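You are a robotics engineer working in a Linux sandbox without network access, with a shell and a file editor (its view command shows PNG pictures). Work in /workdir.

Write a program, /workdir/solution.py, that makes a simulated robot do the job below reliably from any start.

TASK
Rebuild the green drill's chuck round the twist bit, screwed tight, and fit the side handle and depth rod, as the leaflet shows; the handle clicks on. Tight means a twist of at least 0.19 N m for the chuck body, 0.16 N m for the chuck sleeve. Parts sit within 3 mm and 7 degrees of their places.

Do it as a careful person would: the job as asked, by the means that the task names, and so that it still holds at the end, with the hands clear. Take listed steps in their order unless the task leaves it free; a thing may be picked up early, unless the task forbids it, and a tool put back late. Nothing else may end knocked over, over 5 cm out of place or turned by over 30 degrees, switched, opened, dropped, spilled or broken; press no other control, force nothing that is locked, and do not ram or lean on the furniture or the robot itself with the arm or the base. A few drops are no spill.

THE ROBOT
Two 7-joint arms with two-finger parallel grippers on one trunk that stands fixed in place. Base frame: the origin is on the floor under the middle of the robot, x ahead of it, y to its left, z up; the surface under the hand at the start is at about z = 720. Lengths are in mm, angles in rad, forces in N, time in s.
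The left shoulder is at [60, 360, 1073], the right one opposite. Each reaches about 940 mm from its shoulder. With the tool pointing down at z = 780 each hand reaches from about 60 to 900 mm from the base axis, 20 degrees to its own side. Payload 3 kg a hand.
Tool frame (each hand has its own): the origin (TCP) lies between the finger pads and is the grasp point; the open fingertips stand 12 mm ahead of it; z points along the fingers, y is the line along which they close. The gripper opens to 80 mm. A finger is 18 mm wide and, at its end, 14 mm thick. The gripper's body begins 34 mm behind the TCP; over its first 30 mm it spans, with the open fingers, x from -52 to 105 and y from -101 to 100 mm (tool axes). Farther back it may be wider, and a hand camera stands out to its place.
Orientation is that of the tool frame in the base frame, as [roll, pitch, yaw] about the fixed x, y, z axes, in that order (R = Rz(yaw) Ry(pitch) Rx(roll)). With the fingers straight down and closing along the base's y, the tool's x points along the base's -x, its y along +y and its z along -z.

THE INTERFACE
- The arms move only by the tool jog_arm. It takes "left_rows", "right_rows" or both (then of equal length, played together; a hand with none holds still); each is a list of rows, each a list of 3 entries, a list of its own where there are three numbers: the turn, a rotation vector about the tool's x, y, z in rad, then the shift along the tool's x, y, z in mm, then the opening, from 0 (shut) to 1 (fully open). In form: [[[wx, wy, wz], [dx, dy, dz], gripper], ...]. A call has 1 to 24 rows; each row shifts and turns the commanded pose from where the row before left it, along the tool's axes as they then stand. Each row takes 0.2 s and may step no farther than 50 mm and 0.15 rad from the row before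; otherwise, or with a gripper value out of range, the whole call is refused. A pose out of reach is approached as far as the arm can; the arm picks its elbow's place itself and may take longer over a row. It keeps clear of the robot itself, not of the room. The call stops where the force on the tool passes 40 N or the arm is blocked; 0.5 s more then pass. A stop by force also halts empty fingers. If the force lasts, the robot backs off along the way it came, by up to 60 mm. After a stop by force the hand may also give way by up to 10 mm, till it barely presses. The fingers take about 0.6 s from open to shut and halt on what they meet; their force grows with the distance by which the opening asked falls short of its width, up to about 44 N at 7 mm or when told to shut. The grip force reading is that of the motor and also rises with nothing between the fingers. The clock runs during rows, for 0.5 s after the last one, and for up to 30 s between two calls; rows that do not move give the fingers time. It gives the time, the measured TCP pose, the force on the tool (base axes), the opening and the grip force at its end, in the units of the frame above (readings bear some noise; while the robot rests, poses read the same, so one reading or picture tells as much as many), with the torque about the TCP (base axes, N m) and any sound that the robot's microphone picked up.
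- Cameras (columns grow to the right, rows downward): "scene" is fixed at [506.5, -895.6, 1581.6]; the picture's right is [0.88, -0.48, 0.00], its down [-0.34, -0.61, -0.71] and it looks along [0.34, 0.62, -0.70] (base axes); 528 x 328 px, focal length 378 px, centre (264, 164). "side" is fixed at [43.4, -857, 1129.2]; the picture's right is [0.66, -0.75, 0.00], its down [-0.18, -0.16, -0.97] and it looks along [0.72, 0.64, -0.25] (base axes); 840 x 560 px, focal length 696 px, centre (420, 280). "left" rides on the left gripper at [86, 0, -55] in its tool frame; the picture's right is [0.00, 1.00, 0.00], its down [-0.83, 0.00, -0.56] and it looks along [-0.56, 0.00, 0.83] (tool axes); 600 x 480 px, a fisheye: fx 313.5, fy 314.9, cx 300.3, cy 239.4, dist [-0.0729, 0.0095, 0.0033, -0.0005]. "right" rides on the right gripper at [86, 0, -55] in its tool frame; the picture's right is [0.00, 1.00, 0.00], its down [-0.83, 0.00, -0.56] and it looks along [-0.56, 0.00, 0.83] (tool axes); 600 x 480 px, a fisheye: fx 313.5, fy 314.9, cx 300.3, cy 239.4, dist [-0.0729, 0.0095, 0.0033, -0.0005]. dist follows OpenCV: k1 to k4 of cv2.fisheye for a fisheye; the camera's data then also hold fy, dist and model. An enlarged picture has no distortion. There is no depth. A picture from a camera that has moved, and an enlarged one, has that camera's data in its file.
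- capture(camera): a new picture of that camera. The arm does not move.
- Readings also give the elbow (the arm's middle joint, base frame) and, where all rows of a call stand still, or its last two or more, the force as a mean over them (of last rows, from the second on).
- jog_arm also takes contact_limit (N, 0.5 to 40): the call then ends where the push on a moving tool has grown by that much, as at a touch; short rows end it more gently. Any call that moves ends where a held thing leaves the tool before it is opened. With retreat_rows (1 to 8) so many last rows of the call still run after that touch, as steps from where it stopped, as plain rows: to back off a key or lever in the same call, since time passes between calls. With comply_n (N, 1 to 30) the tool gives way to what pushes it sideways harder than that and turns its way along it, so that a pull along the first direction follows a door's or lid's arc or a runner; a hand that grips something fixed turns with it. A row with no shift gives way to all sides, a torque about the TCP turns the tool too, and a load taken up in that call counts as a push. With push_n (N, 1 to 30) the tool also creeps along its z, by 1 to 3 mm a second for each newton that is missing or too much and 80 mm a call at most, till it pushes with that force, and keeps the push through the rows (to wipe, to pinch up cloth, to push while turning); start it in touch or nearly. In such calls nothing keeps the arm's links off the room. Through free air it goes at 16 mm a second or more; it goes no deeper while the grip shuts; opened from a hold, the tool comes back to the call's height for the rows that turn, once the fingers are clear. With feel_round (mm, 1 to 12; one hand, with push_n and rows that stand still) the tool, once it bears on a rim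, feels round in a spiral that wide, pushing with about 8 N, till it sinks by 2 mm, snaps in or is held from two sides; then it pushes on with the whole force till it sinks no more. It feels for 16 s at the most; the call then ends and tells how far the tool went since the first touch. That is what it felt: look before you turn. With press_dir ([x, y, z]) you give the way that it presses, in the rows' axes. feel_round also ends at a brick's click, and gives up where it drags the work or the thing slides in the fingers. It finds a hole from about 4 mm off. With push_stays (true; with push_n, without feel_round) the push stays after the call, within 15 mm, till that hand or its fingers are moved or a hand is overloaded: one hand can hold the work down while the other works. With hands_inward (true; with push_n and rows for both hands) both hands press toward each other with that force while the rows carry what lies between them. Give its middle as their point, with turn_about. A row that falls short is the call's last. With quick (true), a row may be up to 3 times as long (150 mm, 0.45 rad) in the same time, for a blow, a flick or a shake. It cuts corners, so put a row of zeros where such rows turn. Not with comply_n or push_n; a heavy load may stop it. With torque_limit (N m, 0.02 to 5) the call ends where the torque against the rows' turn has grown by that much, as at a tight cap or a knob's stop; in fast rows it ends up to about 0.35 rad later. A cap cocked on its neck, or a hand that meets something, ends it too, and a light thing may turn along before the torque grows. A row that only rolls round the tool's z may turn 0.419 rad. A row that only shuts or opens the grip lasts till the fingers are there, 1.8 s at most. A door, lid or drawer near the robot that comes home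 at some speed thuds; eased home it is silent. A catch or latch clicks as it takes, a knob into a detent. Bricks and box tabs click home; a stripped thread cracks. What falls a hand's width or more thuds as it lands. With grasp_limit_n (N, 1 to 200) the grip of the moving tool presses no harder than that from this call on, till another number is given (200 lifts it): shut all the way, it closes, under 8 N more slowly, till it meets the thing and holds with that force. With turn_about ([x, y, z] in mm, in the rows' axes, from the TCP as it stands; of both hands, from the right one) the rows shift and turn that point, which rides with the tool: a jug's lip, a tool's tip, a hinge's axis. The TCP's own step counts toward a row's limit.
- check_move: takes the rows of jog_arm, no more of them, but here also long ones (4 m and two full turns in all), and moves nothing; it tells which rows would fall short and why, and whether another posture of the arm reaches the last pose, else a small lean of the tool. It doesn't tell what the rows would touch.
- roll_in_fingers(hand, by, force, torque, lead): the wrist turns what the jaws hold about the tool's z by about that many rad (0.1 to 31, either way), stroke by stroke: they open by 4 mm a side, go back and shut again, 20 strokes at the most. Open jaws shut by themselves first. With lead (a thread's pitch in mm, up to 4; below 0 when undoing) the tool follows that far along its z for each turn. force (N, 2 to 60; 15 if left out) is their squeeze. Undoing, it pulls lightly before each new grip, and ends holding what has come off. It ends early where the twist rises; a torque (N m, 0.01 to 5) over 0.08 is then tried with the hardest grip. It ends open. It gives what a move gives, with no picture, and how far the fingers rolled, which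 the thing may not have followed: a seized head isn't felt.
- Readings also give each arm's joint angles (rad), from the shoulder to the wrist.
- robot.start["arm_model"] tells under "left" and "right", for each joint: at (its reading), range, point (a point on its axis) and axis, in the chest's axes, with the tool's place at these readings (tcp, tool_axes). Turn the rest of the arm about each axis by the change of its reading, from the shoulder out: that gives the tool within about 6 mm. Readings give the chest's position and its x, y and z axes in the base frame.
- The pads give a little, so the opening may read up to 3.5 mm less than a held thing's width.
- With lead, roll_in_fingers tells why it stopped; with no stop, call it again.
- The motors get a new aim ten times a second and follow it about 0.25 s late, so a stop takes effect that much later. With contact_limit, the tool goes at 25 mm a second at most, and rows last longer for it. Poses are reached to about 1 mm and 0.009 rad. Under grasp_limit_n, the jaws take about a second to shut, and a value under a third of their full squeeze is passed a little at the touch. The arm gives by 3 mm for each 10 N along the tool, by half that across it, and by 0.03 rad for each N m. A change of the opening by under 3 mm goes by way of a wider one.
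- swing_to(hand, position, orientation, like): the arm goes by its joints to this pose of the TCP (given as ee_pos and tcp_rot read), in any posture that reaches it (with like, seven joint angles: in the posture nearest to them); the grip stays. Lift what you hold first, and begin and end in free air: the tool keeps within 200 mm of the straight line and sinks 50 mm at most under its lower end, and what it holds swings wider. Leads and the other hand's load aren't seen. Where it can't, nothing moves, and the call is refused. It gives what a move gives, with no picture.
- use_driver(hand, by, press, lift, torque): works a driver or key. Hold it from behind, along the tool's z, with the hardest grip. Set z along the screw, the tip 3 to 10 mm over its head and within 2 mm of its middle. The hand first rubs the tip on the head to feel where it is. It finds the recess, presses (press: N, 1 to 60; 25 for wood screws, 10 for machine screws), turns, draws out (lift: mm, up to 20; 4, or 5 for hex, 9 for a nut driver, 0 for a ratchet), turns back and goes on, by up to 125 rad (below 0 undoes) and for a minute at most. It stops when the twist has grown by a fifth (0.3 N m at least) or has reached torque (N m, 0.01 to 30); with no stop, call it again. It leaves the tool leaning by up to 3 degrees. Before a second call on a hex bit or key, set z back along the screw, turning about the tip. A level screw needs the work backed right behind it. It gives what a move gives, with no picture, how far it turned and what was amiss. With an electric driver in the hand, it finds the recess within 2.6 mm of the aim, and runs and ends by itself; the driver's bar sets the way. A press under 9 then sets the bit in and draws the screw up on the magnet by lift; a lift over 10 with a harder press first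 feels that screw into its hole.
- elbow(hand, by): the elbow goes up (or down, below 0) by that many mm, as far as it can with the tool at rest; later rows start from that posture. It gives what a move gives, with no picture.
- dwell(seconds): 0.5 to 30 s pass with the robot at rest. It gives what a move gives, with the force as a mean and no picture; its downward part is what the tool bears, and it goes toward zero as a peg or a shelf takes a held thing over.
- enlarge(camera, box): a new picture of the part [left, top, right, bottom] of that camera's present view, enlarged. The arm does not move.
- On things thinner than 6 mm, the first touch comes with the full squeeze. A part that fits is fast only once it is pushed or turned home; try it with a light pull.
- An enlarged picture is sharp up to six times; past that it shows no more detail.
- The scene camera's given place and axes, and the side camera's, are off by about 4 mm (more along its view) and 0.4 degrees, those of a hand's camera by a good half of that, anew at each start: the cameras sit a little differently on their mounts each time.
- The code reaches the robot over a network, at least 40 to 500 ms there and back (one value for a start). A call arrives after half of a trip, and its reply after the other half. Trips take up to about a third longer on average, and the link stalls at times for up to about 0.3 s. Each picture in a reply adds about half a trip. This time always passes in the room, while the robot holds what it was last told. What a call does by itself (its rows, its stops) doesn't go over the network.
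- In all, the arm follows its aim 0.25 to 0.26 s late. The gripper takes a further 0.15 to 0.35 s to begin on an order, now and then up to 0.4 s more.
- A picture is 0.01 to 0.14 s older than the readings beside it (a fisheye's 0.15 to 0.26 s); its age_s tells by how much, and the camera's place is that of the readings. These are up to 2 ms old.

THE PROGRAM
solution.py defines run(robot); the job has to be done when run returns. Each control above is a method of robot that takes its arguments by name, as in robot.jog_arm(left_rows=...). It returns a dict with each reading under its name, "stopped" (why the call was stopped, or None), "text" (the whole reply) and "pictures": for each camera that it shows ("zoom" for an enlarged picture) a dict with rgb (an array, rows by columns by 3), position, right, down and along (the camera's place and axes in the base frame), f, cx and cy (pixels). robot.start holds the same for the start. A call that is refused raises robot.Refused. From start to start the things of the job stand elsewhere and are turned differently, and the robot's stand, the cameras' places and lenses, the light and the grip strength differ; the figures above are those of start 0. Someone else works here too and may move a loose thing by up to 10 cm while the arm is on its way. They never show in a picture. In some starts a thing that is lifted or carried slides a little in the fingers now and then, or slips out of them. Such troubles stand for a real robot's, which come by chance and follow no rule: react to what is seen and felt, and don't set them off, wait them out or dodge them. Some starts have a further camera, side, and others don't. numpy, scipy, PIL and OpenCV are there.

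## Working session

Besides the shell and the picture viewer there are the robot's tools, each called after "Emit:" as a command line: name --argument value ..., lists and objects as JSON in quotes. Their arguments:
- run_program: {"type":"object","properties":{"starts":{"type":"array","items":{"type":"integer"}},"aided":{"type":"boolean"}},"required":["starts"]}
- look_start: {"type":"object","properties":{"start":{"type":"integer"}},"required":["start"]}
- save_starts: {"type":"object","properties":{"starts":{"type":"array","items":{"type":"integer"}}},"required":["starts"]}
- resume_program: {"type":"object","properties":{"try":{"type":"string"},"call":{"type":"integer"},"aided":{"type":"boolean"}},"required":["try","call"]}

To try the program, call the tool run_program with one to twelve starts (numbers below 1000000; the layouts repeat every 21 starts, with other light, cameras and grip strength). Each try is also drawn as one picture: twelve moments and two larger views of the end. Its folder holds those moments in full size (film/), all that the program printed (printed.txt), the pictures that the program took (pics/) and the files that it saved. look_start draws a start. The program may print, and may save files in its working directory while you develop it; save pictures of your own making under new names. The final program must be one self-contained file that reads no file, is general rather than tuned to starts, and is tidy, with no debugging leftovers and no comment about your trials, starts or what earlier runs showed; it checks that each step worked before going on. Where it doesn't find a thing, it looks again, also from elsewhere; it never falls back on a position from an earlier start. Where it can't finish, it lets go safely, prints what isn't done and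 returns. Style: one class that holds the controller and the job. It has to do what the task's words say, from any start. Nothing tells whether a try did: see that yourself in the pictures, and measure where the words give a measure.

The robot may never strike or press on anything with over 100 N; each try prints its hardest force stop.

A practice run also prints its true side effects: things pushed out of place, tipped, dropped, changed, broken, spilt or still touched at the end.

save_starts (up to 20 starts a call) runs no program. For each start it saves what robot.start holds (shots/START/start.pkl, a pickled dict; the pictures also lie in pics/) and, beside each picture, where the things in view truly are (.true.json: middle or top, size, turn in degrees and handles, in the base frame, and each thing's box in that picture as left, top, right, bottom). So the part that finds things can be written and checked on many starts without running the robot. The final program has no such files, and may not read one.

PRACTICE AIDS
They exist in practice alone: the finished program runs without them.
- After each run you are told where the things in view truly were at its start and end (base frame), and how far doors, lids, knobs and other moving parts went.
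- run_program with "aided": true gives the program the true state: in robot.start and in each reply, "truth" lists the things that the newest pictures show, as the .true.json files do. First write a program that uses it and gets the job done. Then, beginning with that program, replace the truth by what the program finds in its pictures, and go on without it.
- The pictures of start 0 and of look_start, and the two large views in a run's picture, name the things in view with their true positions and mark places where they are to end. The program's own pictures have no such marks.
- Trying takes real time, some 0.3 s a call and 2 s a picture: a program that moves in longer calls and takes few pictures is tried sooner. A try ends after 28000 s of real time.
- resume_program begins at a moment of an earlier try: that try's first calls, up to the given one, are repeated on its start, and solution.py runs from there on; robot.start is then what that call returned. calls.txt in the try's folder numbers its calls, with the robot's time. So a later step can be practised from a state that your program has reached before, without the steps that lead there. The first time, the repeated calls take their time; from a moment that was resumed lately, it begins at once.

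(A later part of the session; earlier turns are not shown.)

Emit:
run_program --starts '[69,64,68,77]' --aided true

```text
start 69: the program ran to its end; ended at 1814 s after 800 calls; force stops 2, the hardest at 40 N; side effects: none; picture: runs/034_start69/film.png
truly, at the start (base frame, mm): chuck jaw middle [775.0, 181.0, 761.0], turned -90.0 degrees; chuck jaw middle [775.0, 131.0, 761.0], turned -90.0 degrees; chuck jaw middle [775.0, 81.0, 761.0], turned -90.0 degrees; lacing twist bit middle [825.0, 130.0, 772.0], turned -90.0 degrees; depth rod middle [825.0, 70.0, 787.0], turned -90.0 degrees; side handle middle [666.0, 61.0, 735.0], turned 60.0 degrees; chuck body middle [847.0, -344.0, 736.0], turned -97.0 degrees; chuck sleeve middle [634.0, -140.0, 738.0], turned -134.0 degrees
truly, at the end (base frame, mm): chuck jaw middle [777.0, -122.0, 978.0], turned 113.0 degrees; chuck jaw middle [775.0, -136.0, 978.0], turned -129.0 degrees; chuck jaw middle [788.0, -131.0, 978.0], turned -8.0 degrees; lacing twist bit middle [780.0, -130.0, 1009.0], turned 88.0 degrees; depth rod middle [599.0, 44.0, 726.0], turned 54.0 degrees; side handle middle [780.0, -85.0, 933.0], turned -90.0 degrees; chuck body middle [780.0, -130.0, 961.0], turned -7.0 degrees; chuck sleeve middle [780.0, -130.0, 973.0], turned -122.0 degrees
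#43 t=74.0 Trouble: the side handle does not go in (induced).
#48 t=83.9 Trouble: the side handle does not go in (induced).
#53 t=94.3 Trouble: the side handle does not go in (induced).
#175 t=345.3 Trouble: the chuck jaw does not go in (induced).
#179 t=351.0 Trouble: the chuck jaw does not go in (induced).
#183 t=356.5 Trouble: the chuck jaw does not go in (induced).
#229 t=456.7 Trouble: the chuck jaw slipped (induced).
#244 t=513.8 Trouble: the chuck jaw had to be drawn into the open.
#269 t=578.8 Trouble: the chuck jaw had to be moved into the open.
#366 t=800.3 Trouble: the twist bit slipped (induced).
#383 t=863.3 Trouble: the twist bit had to be drawn into the open.
#408 t=909.1 Trouble: the twist bit slipped out of the fingers.
#428 t=958.2 Trouble: the twist bit does not come between the fingers.
#448 t=1007.5 Trouble: the twist bit does not come between the fingers.
#469 t=1056.9 Trouble: the twist bit does not come between the fingers.
#495 t=1116.8 Trouble: the twist bit had to be moved into the open.
#520 t=1176.4 Trouble: the left hand fell short of its aim.
#649 t=1454.8 Trouble: the depth rod slipped (induced).
#667 t=1510.7 Trouble: the depth rod had to be drawn into the open.
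#693 t=1565.6 Trouble: the depth rod had to be moved into the open.
#732 t=1643.3 Trouble: the depth rod does not go in (induced).
#741 t=1662.9 Trouble: the depth rod does not go in (induced).
#750 t=1679.8 Trouble: the depth rod does not go in (induced).
#782 t=1769.8 Trouble: the depth rod does not go in (induced).
#790 t=1788.3 Trouble: the depth rod does not go in (induced).
#800 t=1813.6 Not fitted: depth rod; the depth rod does not go in (induced).

start 64: the program ran to its end; ended at 1810 s after 788 calls; force stops 0; side effects: none; picture: runs/034_start64/film.png
truly, at the start (base frame, mm): chuck jaw middle [775.0, 281.0, 761.0], turned -90.0 degrees; chuck jaw middle [775.0, 231.0, 761.0], turned -90.0 degrees; chuck jaw middle [775.0, 181.0, 761.0], turned -90.0 degrees; lacing twist bit middle [825.0, 230.0, 772.0], turned -90.0 degrees; depth rod middle [825.0, 170.0, 787.0], turned -90.0 degrees; side handle middle [691.0, 372.0, 735.0], turned 16.0 degrees; chuck body middle [726.0, -301.0, 736.0], turned 74.0 degrees; chuck sleeve middle [637.0, -168.0, 738.0], turned -172.0 degrees
truly, at the end (base frame, mm): chuck jaw middle [785.0, -23.0, 978.0], turned 47.0 degrees; chuck jaw middle [772.0, -28.0, 978.0], turned 167.0 degrees; chuck jaw middle [782.0, -38.0, 978.0], turned -73.0 degrees; lacing twist bit middle [780.0, -30.0, 1009.0], turned 72.0 degrees; depth rod middle [603.0, 148.0, 726.0], turned 139.0 degrees; side handle middle [781.0, 15.0, 933.0], turned -91.0 degrees; chuck body middle [780.0, -30.0, 961.0], turned 47.0 degrees; chuck sleeve middle [780.0, -30.0, 974.0], turned -175.0 degrees
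#86 t=155.9 Trouble: the chuck body does not go in (induced).
#90 t=163.7 Trouble: the chuck body does not go in (induced).
#94 t=171.4 Trouble: the chuck body does not go in (induced).
#186 t=380.5 Trouble: the chuck jaw slipped (induced).
#259 t=546.4 Trouble: the chuck jaw does not go in (induced).
#263 t=552.7 Trouble: the chuck jaw does not go in (induced).
#267 t=559.1 Trouble: the chuck jaw does not go in (induced).
#286 t=600.4 Trouble: the chuck jaw slipped (induced).
#338 t=708.7 Trouble: the chuck jaw does not come between the fingers.
#411 t=895.2 Trouble: the twist bit slipped (induced).
#428 t=961.9 Trouble: the twist bit had to be drawn into the open.
#459 t=1031.1 Trouble: the twist bit had to be moved into the open.
#632 t=1421.7 Trouble: the depth rod slipped (induced).
#652 t=1493.5 Trouble: the depth rod had to be drawn into the open.
#681 t=1566.5 Trouble: the depth rod had to be moved into the open.
#718 t=1649.2 Trouble: the depth rod does not go in (induced).
#727 t=1667.2 Trouble: the depth rod does not go in (induced).
#736 t=1684.4 Trouble: the depth rod does not go in (induced).
#766 t=1756.3 Trouble: the depth rod does not go in (induced).
#777 t=1785.9 Trouble: the depth rod does not go in (induced).
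#788 t=1810.2 Not fitted: depth rod; the depth rod does not go in (induced).

start 68: the program ran to its end; ended at 2785 s after 1116 calls; force stops 1, the hardest at 40 N; side effects: dr sleeve on the floor; picture: runs/034_start68/film.png
truly, at the start (base frame, mm): chuck jaw middle [775.0, 181.0, 761.0], turned -90.0 degrees; chuck jaw middle [775.0, 131.0, 761.0], turned -90.0 degrees; chuck jaw middle [775.0, 81.0, 761.0], turned -90.0 degrees; lacing twist bit middle [825.0, 130.0, 772.0], turned -90.0 degrees; depth rod middle [825.0, 70.0, 787.0], turned -90.0 degrees; side handle middle [696.0, 10.0, 735.0], turned 3.0 degrees; chuck body middle [698.0, -118.0, 736.0], turned -122.0 degrees; chuck sleeve middle [705.0, -438.0, 738.0], turned 64.0 degrees
truly, at the end (base frame, mm): chuck jaw middle [788.0, -128.0, 978.0], turned 12.0 degrees; chuck jaw middle [774.0, -124.0, 978.0], turned 132.0 degrees; chuck jaw middle [778.0, -138.0, 978.0], turned -108.0 degrees; lacing twist bit middle [780.0, -130.0, 1009.0], turned 22.0 degrees; depth rod middle [825.0, 70.0, 787.0], turned -90.0 degrees; side handle middle [780.0, -85.0, 933.0], turned -90.0 degrees; chuck body middle [780.0, -130.0, 961.0], turned -108.0 degrees; chuck sleeve middle [-1359.0, -3778.0, 21.0], turned -43.0 degrees
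#45 t=93.6 Trouble: the side handle does not go in (induced).
#50 t=105.1 Trouble: the side handle does not go in (induced).
#55 t=117.0 Trouble: the side handle does not go in (induced).
#199 t=452.2 Trouble: the chuck jaw slipped out of the fingers.
#227 t=515.5 Trouble: the chuck jaw slipped (induced).
#260 t=599.3 Trouble: the chuck jaw does not go in (induced).
#264 t=606.4 Trouble: the chuck jaw does not go in (induced).
#268 t=613.4 Trouble: the chuck jaw does not go in (induced).
#286 t=650.4 Trouble: the chuck jaw slipped (induced).
#339 t=0 Trouble: the chuck jaw is not where it was.
#379 t=877.5 Trouble: the chuck jaw slipped out of the fingers.
#394 t=0 Trouble: the chuck jaw is not where it was.
#473 t=1123.3 Trouble: the twist bit slipped (induced).
#492 t=1196.9 Trouble: the twist bit had to be drawn into the open.
#515 t=1263.9 Trouble: the left hand has no free way.
#516 t=1277.4 Trouble: the twist bit slipped out of the fingers.
#585 t=1461.4 Trouble: the chuck sleeve does not go in.
#604 t=1497.5 Trouble: the chuck sleeve does not go in.
#617 t=1527.0 Trouble: the chuck sleeve slipped out of the fingers.
#722 t=0 Trouble: the chuck sleeve is nowhere to be seen.
#821 t=0 Trouble: the chuck sleeve is nowhere to be seen.
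#919 t=0 Trouble: the chuck sleeve is nowhere to be seen.
#1017 t=0 Trouble: the chuck sleeve is nowhere to be seen.
#1115 t=0 Trouble: the chuck sleeve is nowhere to be seen.
#1116 t=2784.6 Not fitted: chuck sleeve, depth rod; the chuck sleeve is nowhere to be seen.

start 77: the program ran to its end; ended at 1833 s after 808 calls; force stops 2, the hardest at 40 N; side effects: dr rod is still touched; picture: runs/034_start77/film.png
truly, at the start (base frame, mm): chuck jaw middle [775.0, 181.0, 761.0], turned -90.0 degrees; chuck jaw middle [775.0, 131.0, 761.0], turned -90.0 degrees; chuck jaw middle [775.0, 81.0, 761.0], turned -90.0 degrees; lacing twist bit middle [825.0, 130.0, 772.0], turned -90.0 degrees; depth rod middle [825.0, 70.0, 787.0], turned -90.0 degrees; side handle middle [689.0, 27.0, 735.0], turned 86.0 degrees; chuck body middle [740.0, -367.0, 736.0], turned 119.0 degrees; chuck sleeve middle [596.0, -234.0, 738.0], turned -113.0 degrees; spare burr middle [825.0, 190.0, 756.0], turned -90.0 degrees
truly, at the end (base frame, mm): chuck jaw middle [781.0, -122.0, 978.0], turned 81.0 degrees; chuck jaw middle [772.0, -133.0, 978.0], turned -159.0 degrees; chuck jaw middle [786.0, -135.0, 978.0], turned -39.0 degrees; lacing twist bit middle [780.0, -130.0, 1009.0], turned 81.0 degrees; depth rod middle [635.0, -34.0, 831.0], turned -141.0 degrees; side handle middle [780.0, -85.0, 933.0], turned -90.0 degrees; chuck body middle [780.0, -130.0, 961.0], turned 81.0 degrees; chuck sleeve middle [780.0, -130.0, 973.0], turned 18.0 degrees; spare burr middle [825.0, 190.0, 756.0], turned -90.0 degrees
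#198 t=393.8 Trouble: the chuck jaw does not come between the fingers.
#286 t=0 Trouble: the chuck jaw is not where it was.
#346 t=752.3 Trouble: the twist bit slipped (induced).
#364 t=811.1 Trouble: the twist bit had to be drawn into the open.
#393 t=873.7 Trouble: the twist bit had to be moved into the open.
#428 t=951.6 Trouble: the twist bit does not go in (induced).
#436 t=971.2 Trouble: the twist bit does not go in (induced).
#444 t=988.3 Trouble: the twist bit does not go in (induced).
#500 t=1114.0 Trouble: the chuck sleeve does not go in (induced).
#512 t=1145.3 Trouble: the chuck sleeve does not go in (induced).
#525 t=1164.2 Trouble: the chuck sleeve does not go in (induced).
#651 t=1459.7 Trouble: the depth rod slipped (induced).
#669 t=1518.1 Trouble: the depth rod had to be drawn into the open.
#698 t=1583.1 Trouble: the depth rod had to be moved into the open.
#732 t=1655.8 Trouble: the depth rod does not go in (induced).
#742 t=1677.1 Trouble: the depth rod does not go in (induced).
#752 t=1700.1 Trouble: the depth rod does not go in (induced).
#783 t=1778.9 Trouble: the right hand fell short of its aim.
#792 t=1798.4 Trouble: the depth rod does not go in (induced).
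#793 t=1803.2 Trouble: the right hand fell short of its aim.
#795 t=1808.5 Trouble: the right hand fell short of its aim.
#797 t=1813.4 Trouble: the right hand fell short of its aim.
#799 t=1816.6 Trouble: the right hand fell short of its aim.
#801 t=1820.4 Trouble: the right hand fell short of its aim.
#803 t=1825.3 Trouble: the right hand fell short of its aim.
#805 t=1828.1 Trouble: the right hand fell short of its aim.
#807 t=1830.9 Trouble: the right hand fell short of its aim.
#808 t=1832.5 Trouble: the right hand fell short of its aim.
#808 t=1832.5 Not fitted: depth rod; the right hand fell short of its aim.
```

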